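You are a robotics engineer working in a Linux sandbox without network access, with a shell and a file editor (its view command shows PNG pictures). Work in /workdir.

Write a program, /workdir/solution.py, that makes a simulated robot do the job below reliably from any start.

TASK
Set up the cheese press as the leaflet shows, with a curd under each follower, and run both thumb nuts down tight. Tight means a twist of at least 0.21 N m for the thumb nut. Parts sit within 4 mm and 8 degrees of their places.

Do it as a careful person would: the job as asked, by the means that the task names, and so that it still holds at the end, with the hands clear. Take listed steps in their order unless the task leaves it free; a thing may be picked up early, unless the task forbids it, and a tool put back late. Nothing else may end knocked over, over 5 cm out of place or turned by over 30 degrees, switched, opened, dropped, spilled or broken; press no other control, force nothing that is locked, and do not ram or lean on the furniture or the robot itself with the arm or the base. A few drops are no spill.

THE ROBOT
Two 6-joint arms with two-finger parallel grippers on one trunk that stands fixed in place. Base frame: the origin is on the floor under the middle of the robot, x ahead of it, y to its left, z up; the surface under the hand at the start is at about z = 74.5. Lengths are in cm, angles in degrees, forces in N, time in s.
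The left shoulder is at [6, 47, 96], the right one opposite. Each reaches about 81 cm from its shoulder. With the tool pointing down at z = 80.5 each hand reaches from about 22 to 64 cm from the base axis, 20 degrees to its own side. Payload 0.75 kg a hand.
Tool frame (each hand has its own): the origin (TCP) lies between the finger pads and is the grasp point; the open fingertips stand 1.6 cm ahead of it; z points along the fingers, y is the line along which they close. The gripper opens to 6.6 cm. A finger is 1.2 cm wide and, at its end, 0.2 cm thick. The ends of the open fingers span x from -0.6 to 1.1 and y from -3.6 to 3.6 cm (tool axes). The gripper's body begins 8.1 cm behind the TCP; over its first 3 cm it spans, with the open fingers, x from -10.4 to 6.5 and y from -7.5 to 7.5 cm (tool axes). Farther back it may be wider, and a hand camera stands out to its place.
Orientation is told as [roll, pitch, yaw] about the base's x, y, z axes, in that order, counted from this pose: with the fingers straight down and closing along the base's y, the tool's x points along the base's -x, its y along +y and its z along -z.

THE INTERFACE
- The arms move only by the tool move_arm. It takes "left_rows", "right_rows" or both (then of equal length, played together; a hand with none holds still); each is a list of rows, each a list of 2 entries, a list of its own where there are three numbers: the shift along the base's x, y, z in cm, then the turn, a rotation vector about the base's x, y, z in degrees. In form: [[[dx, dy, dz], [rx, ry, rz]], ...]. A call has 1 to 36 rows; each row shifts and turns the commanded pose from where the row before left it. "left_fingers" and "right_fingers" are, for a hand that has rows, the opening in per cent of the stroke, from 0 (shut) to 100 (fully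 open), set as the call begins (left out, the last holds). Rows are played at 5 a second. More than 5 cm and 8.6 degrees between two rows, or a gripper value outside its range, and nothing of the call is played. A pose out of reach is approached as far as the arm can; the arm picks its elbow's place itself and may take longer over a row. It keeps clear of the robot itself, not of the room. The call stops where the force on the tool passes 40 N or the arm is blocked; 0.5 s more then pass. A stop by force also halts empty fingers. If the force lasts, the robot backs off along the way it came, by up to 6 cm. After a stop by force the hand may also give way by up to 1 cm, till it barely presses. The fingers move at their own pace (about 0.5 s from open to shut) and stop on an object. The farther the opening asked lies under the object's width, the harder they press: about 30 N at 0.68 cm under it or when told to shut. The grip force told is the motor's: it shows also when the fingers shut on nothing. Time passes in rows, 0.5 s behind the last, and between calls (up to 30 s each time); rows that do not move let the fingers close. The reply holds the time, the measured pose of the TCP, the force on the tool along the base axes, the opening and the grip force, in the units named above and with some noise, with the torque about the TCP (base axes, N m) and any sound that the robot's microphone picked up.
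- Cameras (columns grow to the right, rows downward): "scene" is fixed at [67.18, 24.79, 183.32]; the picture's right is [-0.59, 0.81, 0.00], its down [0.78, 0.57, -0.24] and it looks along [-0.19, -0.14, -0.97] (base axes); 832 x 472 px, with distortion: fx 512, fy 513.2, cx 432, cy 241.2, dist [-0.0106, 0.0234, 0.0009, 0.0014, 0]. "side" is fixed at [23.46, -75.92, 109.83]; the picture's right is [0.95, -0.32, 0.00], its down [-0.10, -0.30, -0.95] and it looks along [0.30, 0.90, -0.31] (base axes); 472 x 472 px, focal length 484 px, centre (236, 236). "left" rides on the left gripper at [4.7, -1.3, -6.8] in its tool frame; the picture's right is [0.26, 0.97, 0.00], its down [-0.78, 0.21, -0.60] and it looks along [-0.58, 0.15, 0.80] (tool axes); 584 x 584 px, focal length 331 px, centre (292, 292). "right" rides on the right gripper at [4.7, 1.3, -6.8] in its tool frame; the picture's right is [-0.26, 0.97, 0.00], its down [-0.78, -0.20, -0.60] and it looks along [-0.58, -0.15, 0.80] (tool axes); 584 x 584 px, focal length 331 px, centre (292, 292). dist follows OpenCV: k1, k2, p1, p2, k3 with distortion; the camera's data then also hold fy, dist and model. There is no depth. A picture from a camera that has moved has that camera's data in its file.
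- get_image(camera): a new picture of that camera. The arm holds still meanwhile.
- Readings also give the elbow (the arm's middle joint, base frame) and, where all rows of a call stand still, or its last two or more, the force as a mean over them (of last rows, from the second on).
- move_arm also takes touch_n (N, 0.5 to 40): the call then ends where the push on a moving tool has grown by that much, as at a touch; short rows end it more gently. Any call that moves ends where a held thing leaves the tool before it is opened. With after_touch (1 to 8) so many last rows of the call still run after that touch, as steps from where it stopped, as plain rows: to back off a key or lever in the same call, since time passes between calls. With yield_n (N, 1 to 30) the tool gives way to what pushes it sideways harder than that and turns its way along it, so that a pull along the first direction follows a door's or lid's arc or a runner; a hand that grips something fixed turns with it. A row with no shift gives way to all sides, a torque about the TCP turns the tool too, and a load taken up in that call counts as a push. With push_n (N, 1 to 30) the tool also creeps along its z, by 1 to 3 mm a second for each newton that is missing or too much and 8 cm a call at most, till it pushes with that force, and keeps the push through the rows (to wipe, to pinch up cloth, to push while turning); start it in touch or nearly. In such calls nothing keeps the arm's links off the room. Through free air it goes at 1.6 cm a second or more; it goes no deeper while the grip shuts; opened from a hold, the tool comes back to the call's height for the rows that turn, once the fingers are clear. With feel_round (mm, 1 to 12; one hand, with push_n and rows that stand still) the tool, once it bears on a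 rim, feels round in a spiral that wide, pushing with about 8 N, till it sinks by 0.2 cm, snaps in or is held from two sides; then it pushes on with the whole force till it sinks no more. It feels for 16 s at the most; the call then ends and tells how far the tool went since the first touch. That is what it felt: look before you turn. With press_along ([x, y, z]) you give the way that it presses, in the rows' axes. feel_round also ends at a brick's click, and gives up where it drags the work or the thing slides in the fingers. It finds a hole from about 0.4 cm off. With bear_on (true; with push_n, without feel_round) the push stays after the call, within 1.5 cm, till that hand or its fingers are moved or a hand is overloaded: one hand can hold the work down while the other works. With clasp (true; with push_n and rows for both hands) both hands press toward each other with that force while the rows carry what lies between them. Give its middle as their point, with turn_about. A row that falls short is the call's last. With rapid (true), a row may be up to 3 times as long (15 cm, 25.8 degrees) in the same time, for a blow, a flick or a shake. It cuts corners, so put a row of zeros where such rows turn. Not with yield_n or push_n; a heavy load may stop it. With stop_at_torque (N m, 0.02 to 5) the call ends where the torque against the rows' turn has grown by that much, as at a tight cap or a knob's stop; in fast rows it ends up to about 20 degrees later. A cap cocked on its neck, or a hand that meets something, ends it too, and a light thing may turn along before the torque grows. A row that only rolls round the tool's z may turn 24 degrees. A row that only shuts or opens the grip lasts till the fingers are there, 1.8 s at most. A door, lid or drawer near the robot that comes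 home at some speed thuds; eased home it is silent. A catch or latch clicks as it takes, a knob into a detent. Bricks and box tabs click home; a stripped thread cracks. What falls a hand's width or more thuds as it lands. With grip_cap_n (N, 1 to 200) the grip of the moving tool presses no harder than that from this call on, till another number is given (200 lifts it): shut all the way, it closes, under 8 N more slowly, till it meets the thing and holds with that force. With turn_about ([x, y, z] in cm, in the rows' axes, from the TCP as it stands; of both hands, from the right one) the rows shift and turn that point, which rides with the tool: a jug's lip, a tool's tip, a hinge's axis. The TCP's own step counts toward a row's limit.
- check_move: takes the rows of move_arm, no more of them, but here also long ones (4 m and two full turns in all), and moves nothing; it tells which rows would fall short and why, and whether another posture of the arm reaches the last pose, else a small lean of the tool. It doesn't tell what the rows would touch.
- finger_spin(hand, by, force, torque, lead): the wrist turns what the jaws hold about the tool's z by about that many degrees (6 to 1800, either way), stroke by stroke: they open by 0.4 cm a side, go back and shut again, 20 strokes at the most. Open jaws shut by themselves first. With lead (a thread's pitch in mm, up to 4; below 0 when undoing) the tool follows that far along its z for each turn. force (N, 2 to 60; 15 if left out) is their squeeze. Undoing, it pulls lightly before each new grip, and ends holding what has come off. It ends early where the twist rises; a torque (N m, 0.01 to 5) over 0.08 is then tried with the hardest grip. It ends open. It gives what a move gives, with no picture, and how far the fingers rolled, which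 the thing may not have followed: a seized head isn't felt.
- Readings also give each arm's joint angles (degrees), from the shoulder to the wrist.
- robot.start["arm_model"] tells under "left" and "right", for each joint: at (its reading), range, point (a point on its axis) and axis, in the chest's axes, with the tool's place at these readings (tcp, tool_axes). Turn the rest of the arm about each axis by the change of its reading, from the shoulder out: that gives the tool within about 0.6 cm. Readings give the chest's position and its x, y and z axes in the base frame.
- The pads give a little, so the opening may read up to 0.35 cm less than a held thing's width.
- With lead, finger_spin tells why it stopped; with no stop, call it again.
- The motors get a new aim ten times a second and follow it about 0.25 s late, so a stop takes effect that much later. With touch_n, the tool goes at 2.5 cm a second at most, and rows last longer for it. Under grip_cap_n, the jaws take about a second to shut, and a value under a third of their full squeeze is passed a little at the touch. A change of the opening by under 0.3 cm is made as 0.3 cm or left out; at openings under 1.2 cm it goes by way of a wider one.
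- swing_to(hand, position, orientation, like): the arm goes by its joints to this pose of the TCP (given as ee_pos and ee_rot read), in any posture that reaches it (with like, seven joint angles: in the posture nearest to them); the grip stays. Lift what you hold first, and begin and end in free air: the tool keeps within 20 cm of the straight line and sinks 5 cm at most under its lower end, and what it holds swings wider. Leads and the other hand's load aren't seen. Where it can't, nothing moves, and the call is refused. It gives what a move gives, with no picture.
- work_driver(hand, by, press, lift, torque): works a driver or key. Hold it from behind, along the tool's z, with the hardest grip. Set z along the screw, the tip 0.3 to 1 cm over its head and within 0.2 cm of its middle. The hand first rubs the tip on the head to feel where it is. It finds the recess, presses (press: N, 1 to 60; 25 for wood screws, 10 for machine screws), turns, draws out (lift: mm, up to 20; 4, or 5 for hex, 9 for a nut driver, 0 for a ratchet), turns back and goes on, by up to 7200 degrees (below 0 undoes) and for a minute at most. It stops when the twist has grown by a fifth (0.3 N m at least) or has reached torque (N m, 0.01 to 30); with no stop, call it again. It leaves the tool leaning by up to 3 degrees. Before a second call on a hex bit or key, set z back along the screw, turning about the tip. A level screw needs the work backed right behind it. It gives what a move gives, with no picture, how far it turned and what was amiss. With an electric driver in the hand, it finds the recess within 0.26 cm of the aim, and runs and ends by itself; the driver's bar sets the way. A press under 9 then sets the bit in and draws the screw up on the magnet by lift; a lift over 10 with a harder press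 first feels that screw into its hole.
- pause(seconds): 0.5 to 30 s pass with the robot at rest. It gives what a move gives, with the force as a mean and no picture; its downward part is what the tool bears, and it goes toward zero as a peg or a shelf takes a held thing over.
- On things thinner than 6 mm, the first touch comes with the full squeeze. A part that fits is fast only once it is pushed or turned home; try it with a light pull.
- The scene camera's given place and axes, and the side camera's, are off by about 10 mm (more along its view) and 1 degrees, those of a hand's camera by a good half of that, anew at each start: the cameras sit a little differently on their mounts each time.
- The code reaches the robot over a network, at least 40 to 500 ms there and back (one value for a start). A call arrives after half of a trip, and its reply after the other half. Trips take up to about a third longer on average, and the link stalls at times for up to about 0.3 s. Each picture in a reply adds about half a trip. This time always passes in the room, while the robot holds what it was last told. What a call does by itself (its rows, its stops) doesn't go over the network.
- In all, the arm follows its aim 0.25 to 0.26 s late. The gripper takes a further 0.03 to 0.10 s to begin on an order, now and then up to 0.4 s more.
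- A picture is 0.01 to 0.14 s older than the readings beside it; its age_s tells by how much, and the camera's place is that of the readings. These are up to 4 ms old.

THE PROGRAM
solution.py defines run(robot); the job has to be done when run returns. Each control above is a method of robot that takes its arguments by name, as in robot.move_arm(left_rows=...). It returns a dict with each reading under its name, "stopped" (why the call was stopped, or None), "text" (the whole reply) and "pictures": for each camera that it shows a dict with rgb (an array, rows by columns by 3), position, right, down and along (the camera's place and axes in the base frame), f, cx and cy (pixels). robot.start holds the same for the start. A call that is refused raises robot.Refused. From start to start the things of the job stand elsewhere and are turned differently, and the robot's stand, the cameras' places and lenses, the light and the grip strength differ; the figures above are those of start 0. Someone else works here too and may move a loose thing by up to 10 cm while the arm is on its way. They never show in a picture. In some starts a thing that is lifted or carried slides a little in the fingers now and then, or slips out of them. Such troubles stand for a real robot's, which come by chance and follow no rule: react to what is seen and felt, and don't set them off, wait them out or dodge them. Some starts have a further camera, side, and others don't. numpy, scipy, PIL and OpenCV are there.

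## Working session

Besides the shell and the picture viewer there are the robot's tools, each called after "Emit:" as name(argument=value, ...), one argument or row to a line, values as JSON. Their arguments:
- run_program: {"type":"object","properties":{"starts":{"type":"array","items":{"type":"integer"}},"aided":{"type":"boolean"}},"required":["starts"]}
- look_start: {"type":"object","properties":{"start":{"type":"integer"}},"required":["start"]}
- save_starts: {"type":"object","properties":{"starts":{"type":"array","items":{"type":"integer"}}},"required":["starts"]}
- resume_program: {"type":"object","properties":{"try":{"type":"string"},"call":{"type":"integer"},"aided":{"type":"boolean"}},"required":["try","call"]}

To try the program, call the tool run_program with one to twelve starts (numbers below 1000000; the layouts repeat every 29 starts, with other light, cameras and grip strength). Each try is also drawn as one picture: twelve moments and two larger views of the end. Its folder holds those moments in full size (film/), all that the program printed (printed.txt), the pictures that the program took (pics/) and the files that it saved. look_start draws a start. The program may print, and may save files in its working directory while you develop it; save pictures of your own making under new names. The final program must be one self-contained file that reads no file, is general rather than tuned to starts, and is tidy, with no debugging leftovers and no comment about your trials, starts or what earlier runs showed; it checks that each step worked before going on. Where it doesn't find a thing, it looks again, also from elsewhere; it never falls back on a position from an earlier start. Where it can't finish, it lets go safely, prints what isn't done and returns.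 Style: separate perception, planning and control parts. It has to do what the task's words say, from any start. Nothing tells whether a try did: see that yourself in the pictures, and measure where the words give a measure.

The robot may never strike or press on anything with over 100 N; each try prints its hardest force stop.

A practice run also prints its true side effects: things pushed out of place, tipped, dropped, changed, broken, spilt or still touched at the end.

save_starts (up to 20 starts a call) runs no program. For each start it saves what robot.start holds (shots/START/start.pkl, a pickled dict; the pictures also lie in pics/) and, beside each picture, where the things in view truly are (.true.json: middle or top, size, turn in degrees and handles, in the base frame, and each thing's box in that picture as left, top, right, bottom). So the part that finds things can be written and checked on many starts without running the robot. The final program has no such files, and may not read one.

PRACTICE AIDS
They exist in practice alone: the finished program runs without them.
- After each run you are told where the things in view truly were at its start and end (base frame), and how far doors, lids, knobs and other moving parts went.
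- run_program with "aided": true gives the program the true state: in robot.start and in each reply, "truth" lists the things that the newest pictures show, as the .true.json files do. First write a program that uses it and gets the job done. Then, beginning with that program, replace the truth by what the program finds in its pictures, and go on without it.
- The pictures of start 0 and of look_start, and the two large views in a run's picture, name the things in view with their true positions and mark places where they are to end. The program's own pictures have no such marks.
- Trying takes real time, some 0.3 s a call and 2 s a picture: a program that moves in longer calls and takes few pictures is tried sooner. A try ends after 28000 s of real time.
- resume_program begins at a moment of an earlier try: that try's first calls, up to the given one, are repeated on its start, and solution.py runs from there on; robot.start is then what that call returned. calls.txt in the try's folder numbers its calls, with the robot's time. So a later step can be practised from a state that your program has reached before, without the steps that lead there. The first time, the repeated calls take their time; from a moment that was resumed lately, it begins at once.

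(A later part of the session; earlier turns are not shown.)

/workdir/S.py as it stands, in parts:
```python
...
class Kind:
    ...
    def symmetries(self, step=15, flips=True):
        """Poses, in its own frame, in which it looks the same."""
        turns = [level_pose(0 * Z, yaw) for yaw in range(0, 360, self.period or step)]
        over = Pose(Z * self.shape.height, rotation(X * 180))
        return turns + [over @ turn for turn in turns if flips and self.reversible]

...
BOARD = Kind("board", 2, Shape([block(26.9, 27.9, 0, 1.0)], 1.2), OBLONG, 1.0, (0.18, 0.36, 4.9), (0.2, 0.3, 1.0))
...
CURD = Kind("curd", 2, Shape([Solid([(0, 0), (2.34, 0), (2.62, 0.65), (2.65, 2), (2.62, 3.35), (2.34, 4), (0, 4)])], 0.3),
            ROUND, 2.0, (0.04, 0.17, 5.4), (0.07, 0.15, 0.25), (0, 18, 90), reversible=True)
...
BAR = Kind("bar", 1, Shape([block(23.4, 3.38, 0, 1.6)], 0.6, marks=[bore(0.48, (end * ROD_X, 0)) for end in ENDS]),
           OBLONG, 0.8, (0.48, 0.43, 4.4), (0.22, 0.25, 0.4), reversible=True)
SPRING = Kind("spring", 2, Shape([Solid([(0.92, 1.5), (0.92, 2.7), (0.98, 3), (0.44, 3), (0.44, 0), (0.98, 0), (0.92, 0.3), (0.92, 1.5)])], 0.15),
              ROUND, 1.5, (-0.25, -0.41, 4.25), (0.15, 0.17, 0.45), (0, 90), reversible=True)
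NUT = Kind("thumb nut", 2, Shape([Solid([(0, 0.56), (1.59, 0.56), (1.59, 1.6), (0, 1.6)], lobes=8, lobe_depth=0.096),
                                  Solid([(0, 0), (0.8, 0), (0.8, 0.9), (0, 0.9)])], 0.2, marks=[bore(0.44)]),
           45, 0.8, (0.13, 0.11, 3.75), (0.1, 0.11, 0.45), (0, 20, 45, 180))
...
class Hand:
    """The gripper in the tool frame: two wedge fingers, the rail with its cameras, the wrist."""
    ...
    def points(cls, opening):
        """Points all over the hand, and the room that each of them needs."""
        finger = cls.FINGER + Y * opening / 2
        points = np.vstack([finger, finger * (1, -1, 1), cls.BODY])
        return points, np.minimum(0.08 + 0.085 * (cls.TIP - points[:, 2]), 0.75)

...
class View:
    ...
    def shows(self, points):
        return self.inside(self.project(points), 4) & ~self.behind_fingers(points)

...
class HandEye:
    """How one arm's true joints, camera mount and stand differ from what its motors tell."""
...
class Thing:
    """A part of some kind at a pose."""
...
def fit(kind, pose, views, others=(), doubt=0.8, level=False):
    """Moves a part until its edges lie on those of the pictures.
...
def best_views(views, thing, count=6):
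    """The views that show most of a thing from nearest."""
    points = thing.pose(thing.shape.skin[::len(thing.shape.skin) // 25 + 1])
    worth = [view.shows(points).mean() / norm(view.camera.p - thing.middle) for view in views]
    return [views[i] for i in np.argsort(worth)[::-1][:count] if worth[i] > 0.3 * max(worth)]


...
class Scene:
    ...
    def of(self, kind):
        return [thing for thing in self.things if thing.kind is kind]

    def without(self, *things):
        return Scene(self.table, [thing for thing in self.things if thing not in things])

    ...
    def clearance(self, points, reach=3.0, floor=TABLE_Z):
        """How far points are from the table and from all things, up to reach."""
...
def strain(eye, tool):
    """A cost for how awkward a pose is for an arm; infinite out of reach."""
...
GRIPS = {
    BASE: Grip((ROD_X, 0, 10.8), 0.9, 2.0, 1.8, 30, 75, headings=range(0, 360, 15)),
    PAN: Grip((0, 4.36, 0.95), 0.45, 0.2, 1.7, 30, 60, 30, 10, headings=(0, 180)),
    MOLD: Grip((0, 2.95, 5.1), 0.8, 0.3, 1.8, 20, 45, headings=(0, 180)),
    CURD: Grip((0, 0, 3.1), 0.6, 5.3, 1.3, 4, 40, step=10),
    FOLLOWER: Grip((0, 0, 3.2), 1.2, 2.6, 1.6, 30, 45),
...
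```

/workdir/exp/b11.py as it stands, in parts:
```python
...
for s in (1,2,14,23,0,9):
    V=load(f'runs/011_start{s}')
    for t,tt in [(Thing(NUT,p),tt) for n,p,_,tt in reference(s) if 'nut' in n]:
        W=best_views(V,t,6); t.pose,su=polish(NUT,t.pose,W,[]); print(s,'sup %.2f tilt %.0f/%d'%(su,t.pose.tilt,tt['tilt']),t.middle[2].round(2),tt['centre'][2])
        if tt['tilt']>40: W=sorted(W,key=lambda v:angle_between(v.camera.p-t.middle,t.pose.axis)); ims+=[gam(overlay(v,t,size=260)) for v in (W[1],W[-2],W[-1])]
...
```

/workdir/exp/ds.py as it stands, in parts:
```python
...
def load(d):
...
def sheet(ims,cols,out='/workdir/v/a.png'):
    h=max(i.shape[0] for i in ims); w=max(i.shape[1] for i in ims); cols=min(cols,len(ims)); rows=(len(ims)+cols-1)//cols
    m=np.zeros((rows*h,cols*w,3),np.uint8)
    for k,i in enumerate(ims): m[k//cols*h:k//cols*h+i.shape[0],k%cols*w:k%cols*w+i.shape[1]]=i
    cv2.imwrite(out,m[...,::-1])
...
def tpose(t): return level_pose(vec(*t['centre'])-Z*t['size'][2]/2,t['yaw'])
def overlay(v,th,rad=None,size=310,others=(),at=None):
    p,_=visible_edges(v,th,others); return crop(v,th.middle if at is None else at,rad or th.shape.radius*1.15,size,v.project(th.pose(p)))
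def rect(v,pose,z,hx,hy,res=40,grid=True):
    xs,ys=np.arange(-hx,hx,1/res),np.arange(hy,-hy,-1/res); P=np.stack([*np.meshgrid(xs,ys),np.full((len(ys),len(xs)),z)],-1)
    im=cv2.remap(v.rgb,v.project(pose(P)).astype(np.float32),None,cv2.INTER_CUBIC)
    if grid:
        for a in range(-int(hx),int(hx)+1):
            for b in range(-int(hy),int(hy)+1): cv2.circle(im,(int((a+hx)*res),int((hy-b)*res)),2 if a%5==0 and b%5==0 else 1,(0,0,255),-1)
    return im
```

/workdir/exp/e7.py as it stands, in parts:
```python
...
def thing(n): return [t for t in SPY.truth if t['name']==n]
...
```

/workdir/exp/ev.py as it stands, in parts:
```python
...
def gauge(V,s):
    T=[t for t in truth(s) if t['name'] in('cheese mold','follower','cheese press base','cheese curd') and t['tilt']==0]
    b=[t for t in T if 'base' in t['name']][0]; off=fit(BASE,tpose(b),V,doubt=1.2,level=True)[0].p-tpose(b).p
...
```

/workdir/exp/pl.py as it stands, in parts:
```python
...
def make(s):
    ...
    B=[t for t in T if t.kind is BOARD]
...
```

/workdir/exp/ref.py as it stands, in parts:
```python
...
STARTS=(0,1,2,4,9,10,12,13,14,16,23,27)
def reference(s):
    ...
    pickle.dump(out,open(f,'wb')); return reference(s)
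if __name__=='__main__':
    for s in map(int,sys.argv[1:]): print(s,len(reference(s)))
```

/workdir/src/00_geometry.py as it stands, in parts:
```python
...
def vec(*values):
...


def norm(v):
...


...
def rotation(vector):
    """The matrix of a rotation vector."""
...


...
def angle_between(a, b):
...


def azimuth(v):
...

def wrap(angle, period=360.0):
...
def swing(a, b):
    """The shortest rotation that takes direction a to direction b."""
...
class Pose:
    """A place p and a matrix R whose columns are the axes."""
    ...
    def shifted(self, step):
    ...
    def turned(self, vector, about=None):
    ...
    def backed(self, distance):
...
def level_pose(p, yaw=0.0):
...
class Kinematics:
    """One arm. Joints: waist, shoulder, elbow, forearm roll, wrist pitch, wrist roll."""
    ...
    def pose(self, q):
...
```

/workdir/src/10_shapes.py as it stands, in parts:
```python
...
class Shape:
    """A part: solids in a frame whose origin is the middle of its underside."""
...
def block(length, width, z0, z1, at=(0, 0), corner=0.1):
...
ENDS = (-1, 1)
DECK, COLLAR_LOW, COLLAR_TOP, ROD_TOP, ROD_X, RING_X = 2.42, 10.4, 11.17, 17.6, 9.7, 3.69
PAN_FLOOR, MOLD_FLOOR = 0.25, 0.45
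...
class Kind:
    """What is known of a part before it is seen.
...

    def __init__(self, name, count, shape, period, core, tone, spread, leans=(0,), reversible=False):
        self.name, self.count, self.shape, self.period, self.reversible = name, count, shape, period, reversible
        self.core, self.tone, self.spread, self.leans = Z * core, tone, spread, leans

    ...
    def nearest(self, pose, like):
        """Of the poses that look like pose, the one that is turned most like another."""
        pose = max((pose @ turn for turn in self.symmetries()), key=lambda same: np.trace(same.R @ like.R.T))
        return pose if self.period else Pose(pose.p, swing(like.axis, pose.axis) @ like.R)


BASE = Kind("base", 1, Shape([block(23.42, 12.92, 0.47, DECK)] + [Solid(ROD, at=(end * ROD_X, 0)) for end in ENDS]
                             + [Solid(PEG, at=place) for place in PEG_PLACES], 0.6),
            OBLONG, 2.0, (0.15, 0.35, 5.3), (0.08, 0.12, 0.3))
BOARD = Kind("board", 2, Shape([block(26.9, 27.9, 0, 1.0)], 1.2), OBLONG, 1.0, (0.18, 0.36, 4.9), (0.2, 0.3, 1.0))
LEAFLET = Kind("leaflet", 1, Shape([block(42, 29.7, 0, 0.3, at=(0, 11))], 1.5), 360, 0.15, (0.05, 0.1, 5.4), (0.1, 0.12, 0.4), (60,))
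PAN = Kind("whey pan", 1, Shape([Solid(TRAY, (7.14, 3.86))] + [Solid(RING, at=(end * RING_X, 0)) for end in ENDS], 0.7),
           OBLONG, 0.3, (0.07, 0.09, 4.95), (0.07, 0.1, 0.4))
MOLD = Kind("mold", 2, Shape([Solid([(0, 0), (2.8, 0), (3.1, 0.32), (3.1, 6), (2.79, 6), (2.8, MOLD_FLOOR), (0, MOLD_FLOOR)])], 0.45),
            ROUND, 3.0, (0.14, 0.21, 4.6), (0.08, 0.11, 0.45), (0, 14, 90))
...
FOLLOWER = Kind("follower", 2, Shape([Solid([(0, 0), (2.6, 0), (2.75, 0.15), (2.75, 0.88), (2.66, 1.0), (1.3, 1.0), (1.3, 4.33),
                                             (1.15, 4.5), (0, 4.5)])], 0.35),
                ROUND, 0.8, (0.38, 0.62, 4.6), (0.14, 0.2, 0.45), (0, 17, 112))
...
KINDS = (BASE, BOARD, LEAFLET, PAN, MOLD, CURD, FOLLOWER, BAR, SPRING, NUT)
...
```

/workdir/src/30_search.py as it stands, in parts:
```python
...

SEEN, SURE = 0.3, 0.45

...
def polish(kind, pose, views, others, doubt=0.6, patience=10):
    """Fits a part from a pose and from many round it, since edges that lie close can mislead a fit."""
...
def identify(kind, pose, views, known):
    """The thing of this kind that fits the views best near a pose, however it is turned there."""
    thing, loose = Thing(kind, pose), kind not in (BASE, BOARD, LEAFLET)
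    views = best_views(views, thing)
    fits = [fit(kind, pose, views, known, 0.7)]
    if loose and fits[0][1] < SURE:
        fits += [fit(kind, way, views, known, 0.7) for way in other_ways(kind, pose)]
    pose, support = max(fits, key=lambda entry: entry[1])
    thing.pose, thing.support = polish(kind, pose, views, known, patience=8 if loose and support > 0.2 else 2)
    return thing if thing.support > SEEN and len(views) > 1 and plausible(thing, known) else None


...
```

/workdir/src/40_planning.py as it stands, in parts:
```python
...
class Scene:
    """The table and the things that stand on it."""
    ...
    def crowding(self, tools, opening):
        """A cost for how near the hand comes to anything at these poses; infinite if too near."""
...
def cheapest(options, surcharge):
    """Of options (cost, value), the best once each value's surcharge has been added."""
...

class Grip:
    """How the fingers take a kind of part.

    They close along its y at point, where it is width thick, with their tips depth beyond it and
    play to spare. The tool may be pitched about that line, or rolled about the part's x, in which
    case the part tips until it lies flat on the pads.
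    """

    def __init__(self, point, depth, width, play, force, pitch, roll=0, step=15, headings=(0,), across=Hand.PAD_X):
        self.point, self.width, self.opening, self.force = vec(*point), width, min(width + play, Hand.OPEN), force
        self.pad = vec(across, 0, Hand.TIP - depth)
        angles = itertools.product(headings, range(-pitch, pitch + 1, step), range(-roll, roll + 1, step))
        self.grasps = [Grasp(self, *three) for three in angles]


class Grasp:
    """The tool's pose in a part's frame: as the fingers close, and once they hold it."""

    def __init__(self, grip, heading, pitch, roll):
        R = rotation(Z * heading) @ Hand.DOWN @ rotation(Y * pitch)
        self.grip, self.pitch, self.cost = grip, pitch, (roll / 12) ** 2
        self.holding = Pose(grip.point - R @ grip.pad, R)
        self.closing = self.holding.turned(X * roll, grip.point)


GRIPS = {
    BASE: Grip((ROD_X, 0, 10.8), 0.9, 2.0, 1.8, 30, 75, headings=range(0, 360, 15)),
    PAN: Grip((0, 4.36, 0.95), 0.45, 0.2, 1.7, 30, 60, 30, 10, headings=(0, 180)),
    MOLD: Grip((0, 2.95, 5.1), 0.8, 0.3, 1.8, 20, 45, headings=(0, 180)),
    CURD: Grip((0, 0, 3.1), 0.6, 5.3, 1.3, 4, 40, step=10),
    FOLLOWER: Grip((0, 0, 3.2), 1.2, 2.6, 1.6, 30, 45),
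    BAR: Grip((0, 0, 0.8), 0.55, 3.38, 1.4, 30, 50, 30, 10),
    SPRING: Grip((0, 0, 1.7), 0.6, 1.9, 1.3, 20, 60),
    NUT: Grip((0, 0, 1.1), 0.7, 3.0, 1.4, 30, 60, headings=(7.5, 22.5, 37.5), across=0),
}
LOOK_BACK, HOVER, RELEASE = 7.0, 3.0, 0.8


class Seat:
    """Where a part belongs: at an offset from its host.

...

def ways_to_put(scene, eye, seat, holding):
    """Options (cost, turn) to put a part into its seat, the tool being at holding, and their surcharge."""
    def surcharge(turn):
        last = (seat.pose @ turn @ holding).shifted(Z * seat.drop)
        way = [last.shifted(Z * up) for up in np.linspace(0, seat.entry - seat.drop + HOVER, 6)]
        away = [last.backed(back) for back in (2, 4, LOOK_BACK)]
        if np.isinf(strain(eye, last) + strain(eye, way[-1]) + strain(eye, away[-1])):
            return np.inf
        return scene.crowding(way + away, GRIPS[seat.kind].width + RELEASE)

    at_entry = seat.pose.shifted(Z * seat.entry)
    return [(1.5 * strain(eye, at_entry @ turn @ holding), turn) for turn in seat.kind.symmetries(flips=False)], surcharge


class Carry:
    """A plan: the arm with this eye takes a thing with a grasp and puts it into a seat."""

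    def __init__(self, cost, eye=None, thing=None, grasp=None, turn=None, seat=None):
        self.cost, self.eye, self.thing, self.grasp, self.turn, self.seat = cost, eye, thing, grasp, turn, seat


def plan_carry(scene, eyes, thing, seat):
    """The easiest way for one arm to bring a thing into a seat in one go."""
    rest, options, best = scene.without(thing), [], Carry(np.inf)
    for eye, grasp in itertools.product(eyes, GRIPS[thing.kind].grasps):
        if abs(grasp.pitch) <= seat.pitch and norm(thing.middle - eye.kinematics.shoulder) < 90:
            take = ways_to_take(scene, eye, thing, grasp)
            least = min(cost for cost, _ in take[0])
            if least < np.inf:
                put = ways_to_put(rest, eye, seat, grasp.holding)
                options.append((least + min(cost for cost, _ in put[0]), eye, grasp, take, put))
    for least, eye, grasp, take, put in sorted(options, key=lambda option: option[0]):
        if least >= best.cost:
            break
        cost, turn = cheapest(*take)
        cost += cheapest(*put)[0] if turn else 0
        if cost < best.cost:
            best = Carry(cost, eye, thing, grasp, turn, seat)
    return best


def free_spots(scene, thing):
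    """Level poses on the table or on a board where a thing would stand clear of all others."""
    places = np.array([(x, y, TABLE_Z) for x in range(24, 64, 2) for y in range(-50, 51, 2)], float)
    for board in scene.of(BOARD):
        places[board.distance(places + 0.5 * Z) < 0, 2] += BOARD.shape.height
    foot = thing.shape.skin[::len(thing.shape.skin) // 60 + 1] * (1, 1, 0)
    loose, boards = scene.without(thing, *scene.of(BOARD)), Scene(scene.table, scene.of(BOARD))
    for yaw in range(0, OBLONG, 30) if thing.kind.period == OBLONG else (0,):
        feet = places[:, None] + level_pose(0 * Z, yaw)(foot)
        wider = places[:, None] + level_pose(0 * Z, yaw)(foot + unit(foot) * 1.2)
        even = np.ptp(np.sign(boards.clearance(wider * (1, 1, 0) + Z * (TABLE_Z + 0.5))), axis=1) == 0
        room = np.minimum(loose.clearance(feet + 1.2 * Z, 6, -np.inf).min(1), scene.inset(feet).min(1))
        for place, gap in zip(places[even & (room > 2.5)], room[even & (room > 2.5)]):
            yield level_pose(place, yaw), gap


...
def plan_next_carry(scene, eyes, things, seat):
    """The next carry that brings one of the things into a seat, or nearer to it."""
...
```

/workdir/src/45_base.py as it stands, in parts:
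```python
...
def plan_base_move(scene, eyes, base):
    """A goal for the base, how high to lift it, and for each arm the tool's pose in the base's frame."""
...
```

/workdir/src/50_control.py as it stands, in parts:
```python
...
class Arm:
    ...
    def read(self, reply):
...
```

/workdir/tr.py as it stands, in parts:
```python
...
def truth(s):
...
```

```bash
cd /workdir; export OMP_NUM_THREADS=1; (python exp/pl.py 4 10 12 13 14 15 16 17 18 19 > v/p1.txt & python exp/pl.py 23 24 25 26 27 28 0 1 2 3 5 6 7 8 9 11 > v/p2.txt; wait); cat v/p1.txt v/p2.txt
```

```text
4 goal [31.  6.] yaw 90 turn -70 lift 2.5 awk 7.1 tilts [0, 45] t1 | whe L10(2) mol L0(1) L0(0) cur R-20(1) R-10(1) fol R-15(1) R0(0) bar FAIL spr L0(0) FAIL thu R15>(2) L0(1) R0(0) t15
10 goal [31.  5.] yaw -84 turn 70 lift 2.5 awk 5.4 tilts [30, 45] t1 | whe L-10(1) mol L15(0) L0(0) cur R-10(1) R-20(2) fol R-15(1) R0(0) bar FAIL spr L0(0) L-15(1) thu FAIL R0(0) t7
12 goal [31.  0.] yaw -89 turn 30 lift 2.5 awk 1.9 tilts [15, 15] t2 | whe L0(1) mol L0(0) L0(1) cur R0(0) R-10(0) fol R0(0) R0(0) bar R0(0) spr L-30(3) L0(0) thu R0(0) R30>(4) L0(0) t5
13 goal [32.  0.] yaw 83 turn 50 lift 2.5 awk 2.4 tilts [15, 15] t2 | whe L-10(2) mol L0(0) L-15(1) cur R-10(0) FAIL fol R0(0) R-15(1) bar R30(10) spr L-30(3) L0(0) thu R0(0) R-15>(2) L0(1) t5
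14 goal [34.  6.] yaw 62 turn 80 lift 2.5 awk 10.3 tilts [15, 45] t2 | whe L0(1) mol L0(0) L0(0) cur R0(3) R-20(2) fol R0(2) R-30(2) bar FAIL spr L0(0) FAIL thu R0(0) R30>(4) L0(1) t15
15 goal [31. -5.] yaw 88 turn -80 lift 5.5 awk 5.4 tilts [15, 30] t1 | whe L-10(1) mol L0(1) L-15(1) cur R0(0) R0(0) fol R0(0) R0(0) bar R0(1) spr L0(0) L30(5) thu R30>(4) L0(0) R0(0) t5
16 goal [30.  7.] yaw -89 turn 10 lift 2.5 awk 8.2 tilts [0, 30] t2 | whe L0(1) mol L0(0) L0(1) cur R0(0) R-20(1) fol R0(0) R-15(1) bar R20(2) spr L0(1) L0(0) thu R0(0) R-15>(2) L0(1) t4
17 goal [36.  3.] yaw 46 turn 50 lift 2.5 awk 8.1 tilts [30, 60] t2 | whe L-10(2) mol L0(0) L0(0) cur R-20(1) R-10(1) fol R-15(1) R0(1) bar R-10(2) spr L0(0) L-15(1) thu R-15>(2) L0(1) R0(0) t5
18 goal [32.  3.] yaw -83 turn 10 lift 2.5 awk 3.6 tilts [15, 30] t1 | whe L0(1) mol L0(1) L0(0) cur R-10(0) R0(0) fol R-15(1) R0(0) bar R-10(1) spr L0(0) L-15(2) thu R-15>(3) L0(1) R15>(3) R0(0) t4
19 goal [31.  2.] yaw 86 turn 80 lift 2.5 awk 2.5 tilts [30, 0] t1 | whe L-10(1) mol L0(0) L0(1) cur R-10(0) R-10(0) fol R0(0) R-15(1) bar R-10(1) spr L-15(1) L0(0) thu R0(0) R30>(5) L0(1) t4
23 goal [31.  2.] yaw -87 turn 0 lift 2.5 awk 2.4 tilts [0, 30] t1 | whe L0(1) mol L0(1) L0(0) cur R-10(0) R-10(0) fol R-15(1) R0(0) bar FAIL spr L0(0) L-60(9) thu R30>(3) L0(0) R0(0) t6
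24 goal [31.  0.] yaw -90 turn 60 lift 2.5 awk 1.9 tilts [30, 15] t1 | whe L0(1) mol L0(0) L0(1) cur R0(0) R-10(0) fol R0(0) R0(0) bar R-10(1) spr L-30(3) L0(0) thu R0(0) R30>(4) L0(0) t4
25 goal [33.  1.] yaw 78 turn 90 lift 2.5 awk 3.2 tilts [60, 45] t1 | whe L0(1) mol L0(0) L0(0) cur R-10(0) R-10(0) fol R-15(1) R0(1) bar R-10(1) spr L0(0) L-15(2) thu R-15>(4) L0(2) R0(0) t5
26 goal [31.  2.] yaw -90 turn -40 lift 2.5 awk 2.5 tilts [0, 30] t1 | whe L0(1) mol L0(1) L0(0) cur R-10(0) R0(0) fol R-15(1) R0(0) bar FAIL spr L0(0) L-15(1) thu R30>(4) L0(0) R0(0) t6
27 goal [31.  4.] yaw 90 turn 90 lift 2.5 awk 4.2 tilts [30, 30] t1 | whe L0(1) mol L0(0) L0(1) cur R-10(0) R-10(1) fol R0(0) R-15(1) bar R-10(2) spr FAIL FAIL thu R0(0) R-15>(2) L0(1) t25
28 goal [31.  0.] yaw 89 turn 90 lift 2.5 awk 1.9 tilts [45, 15] t1 | whe L0(1) mol L0(0) L0(1) cur R0(0) R-10(0) fol R0(0) R0(0) bar R0(1) spr L-30(3) L0(0) thu R0(0) R30>(4) L0(0) t4
0 goal [30.  6.] yaw -89 turn -10 lift 4.0 awk 6.3 tilts [0, 30] t2 | whe L0(1) mol L0(0) L0(1) cur R0(0) R-20(1) fol R0(0) R-15(1) bar R-10(2) spr L-15(1) L0(0) thu R0(0) R-15>(2) L0(1) t4
1 goal [31.  3.] yaw -86 turn -10 lift 2.5 awk 3.1 tilts [0, 15] t2 | whe L-10(1) mol L15(0) L0(0) cur R-10(0) R-10(0) fol R-15(1) R0(0) bar R-10(1) spr L0(0) L-15(1) thu R-15>(3) L0(2) R0(3) t5
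2 goal [31.  1.] yaw 88 turn 80 lift 2.5 awk 2.0 tilts [45, 15] t1 | whe L0(1) mol L15(0) L0(0) cur R-10(0) R-20(2) fol R-15(1) R0(0) bar R0(1) spr L0(0) L-15(2) thu R30>(3) L0(0) R0(3) t4
3 goal [31.  5.] yaw -88 turn 20 lift 2.5 awk 5.4 tilts [15, 30] t1 | whe L0(1) mol L0(0) L0(1) cur R0(0) R-20(1) fol R0(0) R-15(1) bar R-10(2) spr L-15(1) L0(0) thu R0(0) R-15>(2) L0(1) t4
5 goal [31.  2.] yaw 87 turn 0 lift 2.5 awk 2.5 tilts [0, 15] t2 | whe L-10(1) mol L0(0) L0(1) cur R-10(0) R-10(0) fol R0(0) R-15(1) bar R-10(1) spr L-15(1) L-15(1) thu R0(0) R30>(4) L0(1) t4
6 goal [32.  0.] yaw -85 turn -70 lift 2.5 awk 2.4 tilts [15, 30] t1 | whe L-10(3) mol L0(1) L0(0) cur R-10(0) R0(0) fol R0(1) R0(0) bar R0(1) spr L0(0) L-30(3) thu R-15>(2) L0(1) R0(0) t4
7 goal [31.  0.] yaw 88 turn 50 lift 2.5 awk 1.9 tilts [45, 0] t1 | whe L10(3) mol L0(0) L0(1) cur R-10(0) R-10(0) fol R0(0) R0(0) bar R0(3) spr L-30(3) L0(0) thu R0(0) R30>(4) L0(0) t3
8 goal [31.  3.] yaw 86 turn 90 lift 2.5 awk 3.3 tilts [30, 30] t1 | whe L-10(1) mol L0(1) L-15(1) cur R-10(0) R-10(0) fol R-15(1) R0(0) bar R-10(1) spr L0(0) L-15(1) thu R15>(2) L0(1) R0(0) t5
9 goal [31.  2.] yaw -88 turn 90 lift 2.5 awk 2.5 tilts [30, 30] t1 | whe L-20>(2) L0(1) mol L0(0) L0(1) cur R-10(0) R-30(3) fol R0(0) R-15(1) bar R-10(3) spr L-15(1) L15(1) thu R0(0) R30>(3) L0(0) t5
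11 goal [32.  3.] yaw -85 turn -30 lift 2.5 awk 3.7 tilts [0, 15] t2 | whe L0(1) mol L0(0) L0(1) cur R0(0) R-10(0) fol R0(0) R-15(1) bar R-10(1) spr L-15(1) L0(0) thu R0(0) R30>(3) L0(0) t4
```

```bash
cd /workdir; export OMP_NUM_THREADS=1; cat > exp/c1.py <<'E'
from pl import *
cases=[(4,BAR),(10,BAR),(14,BAR),(23,BAR),(13,BAR),(4,SPRING),(14,SPRING),(27,SPRING),(10,NUT),(13,CURD)]
ims=[]
for s,k in cases:
    sc=make(s); V=load(f'runs/011_start{s}'); G=gauge(V,s)[0]
    for t in sc.of(k):
        fin=min(strain(e,t.pose@tn@g.closing) for e in eyes for g in GRIPS[k].grasps for tn in k.symmetries())
        pts,needs=Hand.points(GRIPS[k].opening); rest=sc.without(t); best=0
        for e in eyes:
          for g in GRIPS[k].grasps:
            for tn in k.symmetries():
                tool=t.pose@tn@g.closing
                if np.isfinite(strain(e,tool)): best=max(best,(rest.clearance(tool(pts))/needs).min())
        print(s,k.name,t.middle,'tilt %.0f'%t.pose.tilt,'axes',t.pose.R[:,0],t.pose.R[:,2],'strain %.1f'%fin,'room %.2f'%best)
        if k is BAR or best<1.3 or k is SPRING:
            v=best_views(V,t)[0]; im=overlay(v,t,max(5,t.shape.radius*1.2),300); cv2.putText(im,f'{s} {k.name}',(5,20),0,.6,(255,255,0),2); ims.append(im)
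sheet(ims,5)
print([ (t['name'],t['centre'],t['tilt'],t['yaw']) for t in truth(26) if 'bar' in t['name'] or 'board' in t['name']])
E
python exp/c1.py
```

```text
4 bar [ 66.73 -34.3   76.57] tilt 6 axes [-0.18  0.98  0.1 ] [ 0.01 -0.1   0.99] strain 0.6 room 0.50
10 bar [ 69.6  -20.74  76.63] tilt 20 axes [-0.62 -0.78  0.07] [ 0.3  -0.16  0.94] strain 1.8 room 4.00
14 bar [ 63.85 -13.53  76.99] tilt 1 axes [ 0.01 -1.   -0.  ] [-0.01 -0.    1.  ] strain 1.1 room 1.72
23 bar [ 68.62 -24.64  76.34] tilt 6 axes [ 0.37 -0.92 -0.08] [ 0.09 -0.05  0.99] strain 1.0 room 0.00
13 bar [ 69.05 -27.81  76.66] tilt 23 axes [ 0.54  0.84 -0.06] [ 0.36 -0.17  0.92] strain 1.1 room 4.00
4 spring [53.26 21.16 76.96] tilt 1 axes [0.95 0.31 0.01] [-0.01 -0.01  1.  ] strain 0.0 room 4.00
4 spring [37.47 26.5  75.37] tilt 90 axes [-0.08  0.95  0.3 ] [1.   0.08 0.01] strain 1.1 room 0.43
14 spring [52.25 53.27 77.09] tilt 0 axes [ 0.48 -0.88 -0.  ] [-0.01 -0.    1.  ] strain 0.0 room 4.00
14 spring [44.72 27.48 75.44] tilt 90 axes [ 0.99 -0.03 -0.16] [-0.03 -1.   -0.01] strain 1.2 room 0.00
27 spring [52.27 22.48 75.33] tilt 82 axes [-0.98 -0.11 -0.16] [-0.13  0.98  0.14] strain 0.6 room 0.00
27 spring [43.19 23.02 75.5 ] tilt 89 axes [0.99 0.04 0.1 ] [-0.05  1.    0.01] strain 1.2 room 0.05
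10 thumb nut [ 56.92 -27.56  76.3 ] tilt 2 axes [-0.8   0.61  0.02] [0.04 0.01 1.  ] strain 0.0 room 4.00
10 thumb nut [ 41.37 -21.37  76.33] tilt 1 axes [-0.85 -0.53  0.02] [0.01 0.01 1.  ] strain 0.0 room 4.00
13 curd [64.36 -9.58 77.34] tilt 26 axes [-0.71 -0.63  0.31] [-0.    0.44  0.9 ] strain inf room 0.00
13 curd [ 54.46 -25.58  77.51] tilt 0 axes [-0.42  0.91 -0.  ] [-0.  0.  1.] strain 0.0 room 4.00
[('press bar', [68.3, -32.4, 76.0], 27, -90.0), ('second cheese press parts board', [53.5, -24.0, 75.4], 0, -90.0), ('first cheese press parts board', [53.8, 36.9, 75.6], 0, -90.0)]
```

View /workdir/v/a.png

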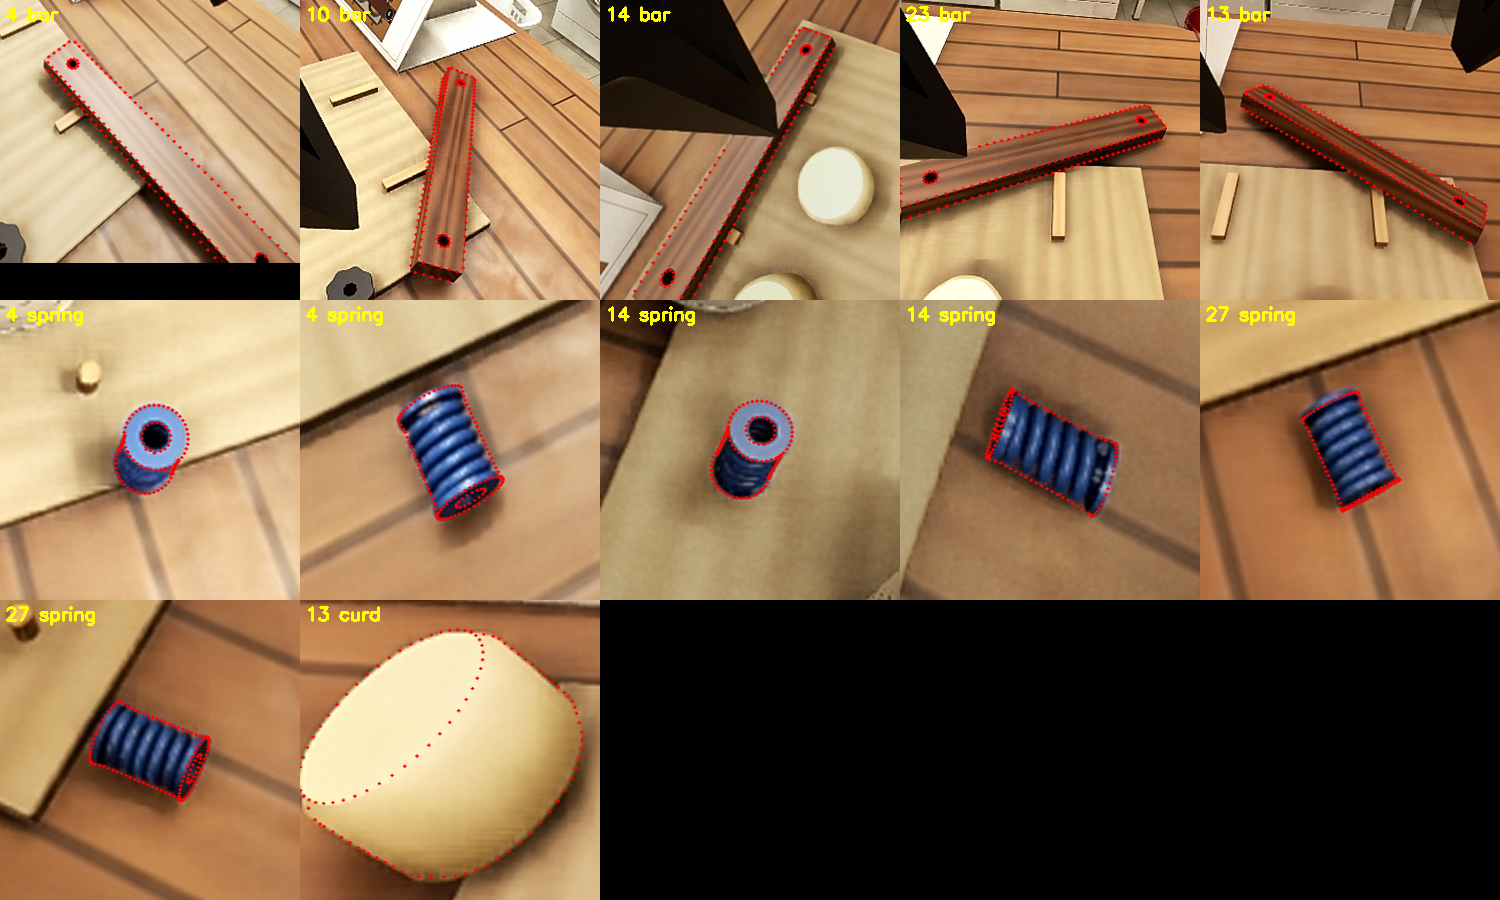

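```bash
cd /workdir; export OMP_NUM_THREADS=1; cat > exp/c2.py <<'E'
from pl import *
ims=[]
for which in (0,1):
  for s in (0,4,10,13,23,27):
    V=load(f'runs/011_start{s}'); sc=make(s); B=sorted(sc.of(BOARD),key=lambda b:b.pose.p[1])[which]
    B.pose=level_pose(B.pose.p,wrap(B.pose.yaw+90,180)-90)
    VV=best_views([v for v in V if v.tag=='survey'],B,7)
    st=[]
    for v in VV:
        im=rect(v,B.pose,1.0+(.7 if which==0 else .1),15,15,10,False).astype(float); xs=np.arange(-15,15,.1); P=np.stack([*np.meshgrid(xs,-xs),np.full((300,300),1.)],-1)
        im[~v.shows(B.pose(P.reshape(-1,3))).reshape(300,300)]=np.nan; st.append(im)
    im=np.nan_to_num(np.nanmedian(st,0)).astype(np.uint8).copy()
    for a in range(-15,16,5):
        for b in range(-15,16,5): cv2.circle(im,((a+15)*10,(15-b)*10),1,(0,0,255),-1)
    cv2.putText(im,'%d %.0f'%(s,B.pose.yaw),(5,20),0,.6,(255,0,0),2); ims.append(im)
sheet(ims,6)
E
python exp/c2.py 2>&1 | grep -v -i warn
```

```text
(no output)
```

View /workdir/v/a.png

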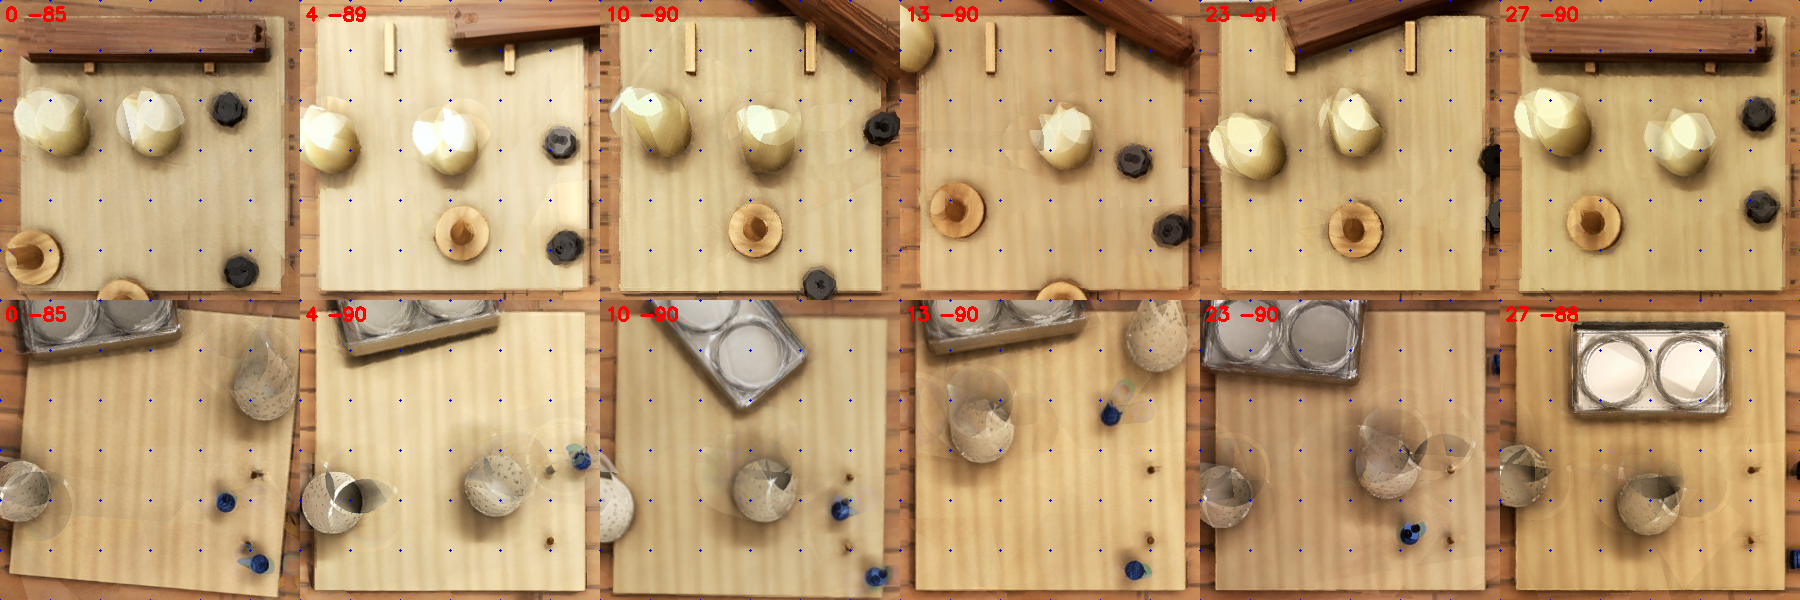

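```bash
cd /workdir; export OMP_NUM_THREADS=1; python - <<'E'
import re
def sub(f,a,b,n=1):
    s=open(f).read(); assert a in s,(f,a); open(f,'w').write(s.replace(a,b,n))
f='src/10_shapes.py'
sub(f,'''    def __init__(self, name, count, shape, period, core, tone, spread, leans=(0,), reversible=False):''','''    def __init__(self, name, count, shape, period, core=0.0, tone=None, spread=None, leans=(0,), reversible=False):''')
sub(f,'''        return pose if self.period else Pose(pose.p, swing(like.axis, pose.axis) @ like.R)
''','''        return pose if self.period else Pose(pose.p, swing(like.axis, pose.axis) @ like.R)

    def squared(self, pose):
        """A pose that looks the same, is right way up if that is free, and has its y level if that is."""
        return self.nearest(pose, level_pose(pose.p, azimuth(pose.axis)).turned(np.cross(Z, pose.axis) * 60))
''')
sub(f,'''LEAFLET = Kind(''','''RESTS = Kind("bar's rests", 1, Shape([block(1.0, 5.3, 1.0, 1.7, at=(end * 6, 10.3)) for end in ENDS], 1.2), 360)
PINS = Kind("springs' pins", 1, Shape([block(0.7, 0.7, 1.0, 2.4, at=(10, y)) for y in (-2, -9)], 1.2), 360)
LEAFLET = Kind(''')
f='src/40_planning.py'
s=open(f).read()
a=s.index('class Grip:'); b=s.index('def ways_to_put')
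s=s[:a]+'''class Grip:
    """How the fingers take a kind of part.

    They close along its y at point, where it is width thick, with their tips depth beyond it and
    play to spare. The tool may be pitched about that line, or rolled about the part's x.
    Where room is short, the fingers may go less deep or take hold one of slides along x.
    """

    def __init__(self, point, depth, width, play, force, pitch, roll=0, step=15, headings=(0,), across=Hand.PAD_X, slides=(0,)):
        self.point, self.width, self.opening, self.force = vec(*point), width, min(width + play, Hand.OPEN), force
        self.pad = vec(across, 0, Hand.TIP - depth)
        self.easings = [(12 * back ** 2 + 0.3 * abs(slide), back, slide) for back in (0, 0.15, 0.3, 0.45) if back < depth - 0.05 for slide in slides]
        angles = itertools.product(headings, range(-pitch, pitch + 1, step), range(-roll, roll + 1, step))
        self.grasps = [Grasp(self, *three) for three in angles]


class Grasp:
    """One attitude of the tool on a part, as its pose in the part's frame."""

    def __init__(self, grip, heading, pitch, roll):
        R = rotation(X * roll) @ rotation(Z * heading) @ Hand.DOWN @ rotation(Y * pitch)
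        self.grip, self.pitch, self.roll, self.cost = grip, pitch, roll, (roll / 10) ** 2
        self.hold = Pose(grip.point - R @ grip.pad, R)


GRIPS = {
    BASE: Grip((ROD_X, 0, 10.8), 0.9, 2.0, 1.8, 30, 75, headings=range(0, 360, 15)),
    PAN: Grip((0, 4.36, 0.95), 0.45, 0.2, 1.7, 30, 60, 30, 10, headings=(0, 180)),
    MOLD: Grip((0, 2.95, 5.1), 0.8, 0.3, 1.8, 20, 45, headings=(0, 180)),
    CURD: Grip((0, 0, 3.1), 0.6, 5.3, 1.3, 4, 60, step=10),
    FOLLOWER: Grip((0, 0, 3.2), 1.2, 2.6, 1.6, 30, 60),
    BAR: Grip((0, 0, 0.8), 0.55, 3.38, 1.2, 30, 50, 30, 10, slides=(0, -1.5, 1.5, -3, 3)),
    SPRING: Grip((0, 0, 1.7), 0.6, 1.9, 1.3, 20, 60),
    NUT: Grip((0, 0, 1.1), 0.7, 3.0, 1.4, 30, 60, headings=(7.5, 22.5, 37.5), across=0),
}
LOOK_BACK, HOVER, RELEASE = 7.0, 3.0, 0.8


class Seat:
    """Where a part belongs: at an offset from the part in another seat, its host, or from the origin.

    The part meets the first edge entry above that place and is let go drop above it. The tool
    may be pitched by pitch at most.
    """

    def __init__(self, kind, host, offset, entry, drop=0.0, pitch=90):
        self.kind, self.host, self.offset, self.entry, self.drop, self.pitch = kind, host, offset, entry, drop, pitch
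        self.part = None

    @property
    def pose(self):
        """The part's level pose there, right under the mouth through which it goes in."""
        place = self.offset if self.host is None else self.host.part.pose @ self.offset
        return level_pose(place(Z * self.entry) - Z * self.entry, place.yaw)


def leaflet_seats(base):
    """The seats of the press in the leaflet's order, the base's own first."""
    def pair(kind, host, x, z, entry, **options):
        return [Seat(kind, host, Pose((end * x, 0, z)), entry, **options) for end in ENDS]

    stand = Seat(BASE, None, base.pose, 0)
    stand.part = base
    pan = Seat(PAN, stand, Pose(Z * DECK), 0.92)
    molds = pair(MOLD, pan, RING_X, PAN_FLOOR, 0.55)
    curd_top = MOLD_FLOOR + CURD.shape.height
    curds = [Seat(CURD, mold, Pose(Z * MOLD_FLOOR), MOLD.shape.height - MOLD_FLOOR, drop=3.4) for mold in molds]
    followers = [Seat(FOLLOWER, mold, Pose(Z * curd_top), MOLD.shape.height - curd_top) for mold in molds]
    knob_top = DECK + PAN_FLOOR + curd_top + FOLLOWER.shape.height
    bar, bar_top = Seat(BAR, stand, Pose(Z * knob_top), ROD_TOP - knob_top), knob_top + BAR.shape.height
    springs = pair(SPRING, stand, ROD_X, bar_top, ROD_TOP - bar_top)
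    return [stand, pan, *molds, *curds, *followers, bar, *springs, *pair(NUT, stand, ROD_X, ROD_TOP - 0.2, 0.2, pitch=0)]


def ways_to_take(scene, eye, thing, grasp):
    """Options (cost, (turn, hold)) to take a thing with a grasp, and their surcharge.

    turn is the symmetry of the thing that the grasp applies to, hold the tool's pose in that frame.
    """
    def surcharge(option):
        way = [(thing.pose @ option[0] @ option[1]).backed(back) for back in (0, 0.7, 1.5, 3, 5, LOOK_BACK)]
        lifted = way[0].shifted(2 * Z)
        if np.isinf(strain(eye, way[0]) + strain(eye, way[-1]) + strain(eye, lifted)):
            return np.inf
        return scene.without(thing).crowding(way + [lifted], grasp.grip.opening) + scene.crowding(way[-1:], Hand.OPEN)

    turns = [(strain(eye, thing.pose @ turn @ grasp.hold) + grasp.cost, turn) for turn in thing.kind.symmetries()]
    holds = [(cost, grasp.hold.backed(back).shifted(X * slide)) for cost, back, slide in grasp.grip.easings]
    return [(a + b, (turn, hold)) for a, turn in turns if a < np.inf for b, hold in holds], surcharge


'''+s[b:]
s=s.replace('''    def __init__(self, cost, eye=None, thing=None, grasp=None, turn=None, seat=None):
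        self.cost, self.eye, self.thing, self.grasp, self.turn, self.seat = cost, eye, thing, grasp, turn, seat
''','''    def __init__(self, cost, eye=None, thing=None, turn=None, hold=None, seat=None):
        self.cost, self.eye, self.thing, self.turn, self.hold, self.seat = cost, eye, thing, turn, hold, seat
''').replace('"""A plan: the arm with this eye takes a thing with a grasp and puts it into a seat."""','"""A plan: the arm with this eye takes a thing, as ways_to_take tells, and puts it into a seat."""')
a=s.index('    for eye, grasp in itertools.product(eyes, GRIPS[thing.kind].grasps)'); b=s.index('def free_spots')
s=s[:a]+'''    for eye, grasp in itertools.product(eyes, GRIPS[thing.kind].grasps):
        if abs(grasp.pitch) <= seat.pitch and norm(thing.middle - eye.kinematics.shoulder) < 90:
            take = ways_to_take(scene, eye, thing, grasp)
            if take[0]:
                least = sum(min(cost for cost, _ in ways) for ways, _ in (take, ways_to_put(rest, eye, seat, grasp.hold)))
                options.append((least, eye, take))
    for least, eye, take in sorted(options, key=lambda option: option[0]):
        if least >= best.cost:
            break
        cost, way = cheapest(*take)
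        cost += cheapest(*ways_to_put(rest, eye, seat, way[1]))[0] if way else 0
        if cost < best.cost:
            best = Carry(cost, eye, thing, *way, seat)
    return best


'''+s[b:]
s=s.replace('seat, holding):','seat, hold):').replace('being at holding','being at hold').replace('@ turn @ holding','@ turn @ hold')
open(f,'w').write(s)
sub('src/45_base.py','grasp.holding','grasp.hold')
sub('src/30_search.py','''    return thing if thing.support > SEEN''','''    thing.pose = kind.squared(thing.pose) if loose else thing.pose
    return thing if thing.support > SEEN''')
s=open('src/30_search.py').read()+'''

def fittings(boards, bar):
    """What is fixed on the boards: the rests on the one by the bar, pins on the other."""
    boards = sorted(boards, key=lambda board: norm(board.middle - bar.middle))
    return [Thing(kind, BOARD.nearest(board.pose, level_pose(0 * Z, -90))) for kind, board in zip((RESTS, PINS), boards)]


def refit(thing, views, others, doubt=0.6, axis=Z):
    """Measures a known thing anew and tells whether the views bear it out.

    A tilt from the expected axis that is too small for them to tell is taken to be none.
    """
    kind, middle = thing.kind, thing.shape.middle
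    pose, support = polish(kind, thing.pose, views, others, doubt, patience=3)
    pose = kind.nearest(pose, thing.pose)
    if angle_between(pose.axis, axis) < min(3.5, 9 / thing.shape.radius) and kind is not BASE:
        R = swing(pose.axis, axis) @ pose.R
        pose, support = fit(kind, Pose(pose(middle) - R @ middle, R), views, others, 0.15, level=True)
        pose = kind.nearest(pose, thing.pose)
    thing.support = support
    if support > GLIMPSED:
        thing.pose = pose
    return support > GLIMPSED
'''
open('src/30_search.py','w').write(s.replace('SEEN, SURE = 0.3, 0.45','GLIMPSED, SEEN, SURE = 0.2, 0.3, 0.45'))
E
cat > exp/pl.py <<'E'
from ref import *
def make(s):
    if s in STARTS and s!=12: T=[Thing(SH[n],p) for n,p,_,_ in reference(s)]
    else: T=[Thing(SH[t['name']],tpose(t) if 'board' not in t['name'] else level_pose([*t['centre'][:2],74.5],t['yaw'])) for t in truth(s) if t['name'] in SH]
    for t in T:
        if t.kind in KINDS[3:]: t.pose=t.kind.squared(t.pose)
    B=[t for t in T if t.kind is BOARD]
    if len(B)<2: T.append(Thing(BOARD,B[0].pose.shifted(58.3*Y)))
    T.append(Thing(LEAFLET,Pose([B[0].pose.p[0]+18.7,min(b.pose.p[1] for b in B)+29.5,78.3],rotation(Z*-90)@rotation(X*60))))
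    T+=fittings([t for t in T if t.kind is BOARD],[t for t in T if t.kind is BAR][0])
    return Scene(ConvexHull([(22,-60),(22,62),(100,62),(100,-60)]),T)
eyes=[HandEye(Kinematics((6,y,96))) for y in (47,-47)]
if __name__=='__main__':
  for s in map(int,sys.argv[1:]):
    sc=make(s); base=sc.of(BASE)[0]; t0=time.time()
    try: goal,lift,tools=plan_base_move(sc,eyes,base)
    except Setback as e: print(s,e); continue
    line='%d goal %s yaw %.0f lift %.1f |'%(s,goal.p[:2],wrap(goal.yaw,180),lift); base.pose=goal
    seats=leaflet_seats(base)
    for seat in seats[1:]:
        loose=[t for t in sc.of(seat.kind) if all(t is not o.part for o in seats)]; line+=' '+seat.kind.name[:3]
        for _ in range(3):
            try: c=plan_next_carry(sc,eyes,loose,seat)
            except Setback as e: line+=' FAIL'; seat.part=loose[0]; seat.part.pose=seat.pose; break
            a=c.hold.axis; line+=' %s%d/%d%s(%.0f)'%('LR'[eyes.index(c.eye)],round(180-c.hold.tilt),round(np.degrees(np.arcsin(c.hold.R[2,1]))),'' if c.seat is seat else '>',c.cost); c.thing.pose=c.seat.pose
            if c.seat is seat: seat.part=c.thing; break
    print(line.replace('/0',''),'t%.0f'%(time.time()-t0),flush=True)
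E
./build.sh exp/e7.py; (python exp/pl.py 4 10 13 14 > v/p1.txt & python exp/pl.py 23 26 27 9 > v/p2.txt; wait); cat v/p1.txt v/p2.txt
```

```text
1475 solution.py
4 goal [31.  6.] yaw 90 lift 2.5 | whe L14/-10(2) mol L0(1) mol L0(0) cur R20(1) cur R10(1) fol R15(1) fol R0(0) bar R14/-10(3) spr L0(0) spr L60(8) thu R15>(2) L0(1) thu R0(0) t7
10 goal [31.  5.] yaw -84 lift 2.5 | whe L10(1) mol L15(0) mol L0(0) cur R10(1) cur R20(2) fol R15(1) fol R0(1) bar FAIL spr L0(0) spr L15(1) thu R30>(5) L0(0) thu R0(0) t8
13 goal [32.  0.] yaw 83 lift 2.5 | whe L14/10(2) mol L0(0) mol L15(1) cur R10(0) cur R50(7) fol R0(0) fol R15(1) bar FAIL spr L30(3) spr L0(0) thu R0(0) thu R45>(8) L0(0) t8
14 goal [34.  6.] yaw 62 lift 2.5 | whe L0(1) mol L0(0) mol L0(0) cur R0(3) cur R20(2) fol R0(2) fol R30(2) bar R28/-20(8) spr L0(0) spr L45(8) thu R0(0) thu R30>(4) L0(1) t9
23 goal [31.  2.] yaw -87 lift 2.5 | whe L0(1) mol L0(1) mol L0(0) cur R10(0) cur R10(0) fol R15(1) fol R0(0) bar FAIL spr L0(0) spr L60(9) thu R30>(3) L0(0) thu R0(0) t14
26 goal [31.  2.] yaw -90 lift 2.5 | whe L0(1) mol L0(1) mol L0(0) cur R10(0) cur R0(0) fol R15(1) fol R0(0) bar FAIL spr L0(0) spr L15(1) thu R30>(4) L0(0) thu R0(0) t28
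27 goal [31.  4.] yaw 90 lift 2.5 | whe L0(1) mol L0(0) mol L0(1) cur R10(0) cur R10(1) fol R0(0) fol R15(1) bar R14/-10(3) spr L45(6) spr L45(7) thu R0(0) thu R15>(2) L0(1) t7
9 goal [31.  2.] yaw -88 lift 2.5 | whe L22/-10(3) mol L0(0) mol L0(1) cur R10(0) cur R30(3) fol R0(0) fol R15(1) bar R14/-10(3) spr L15(1) spr L15(1) thu R0(0) thu R30>(3) L0(0) t5
```

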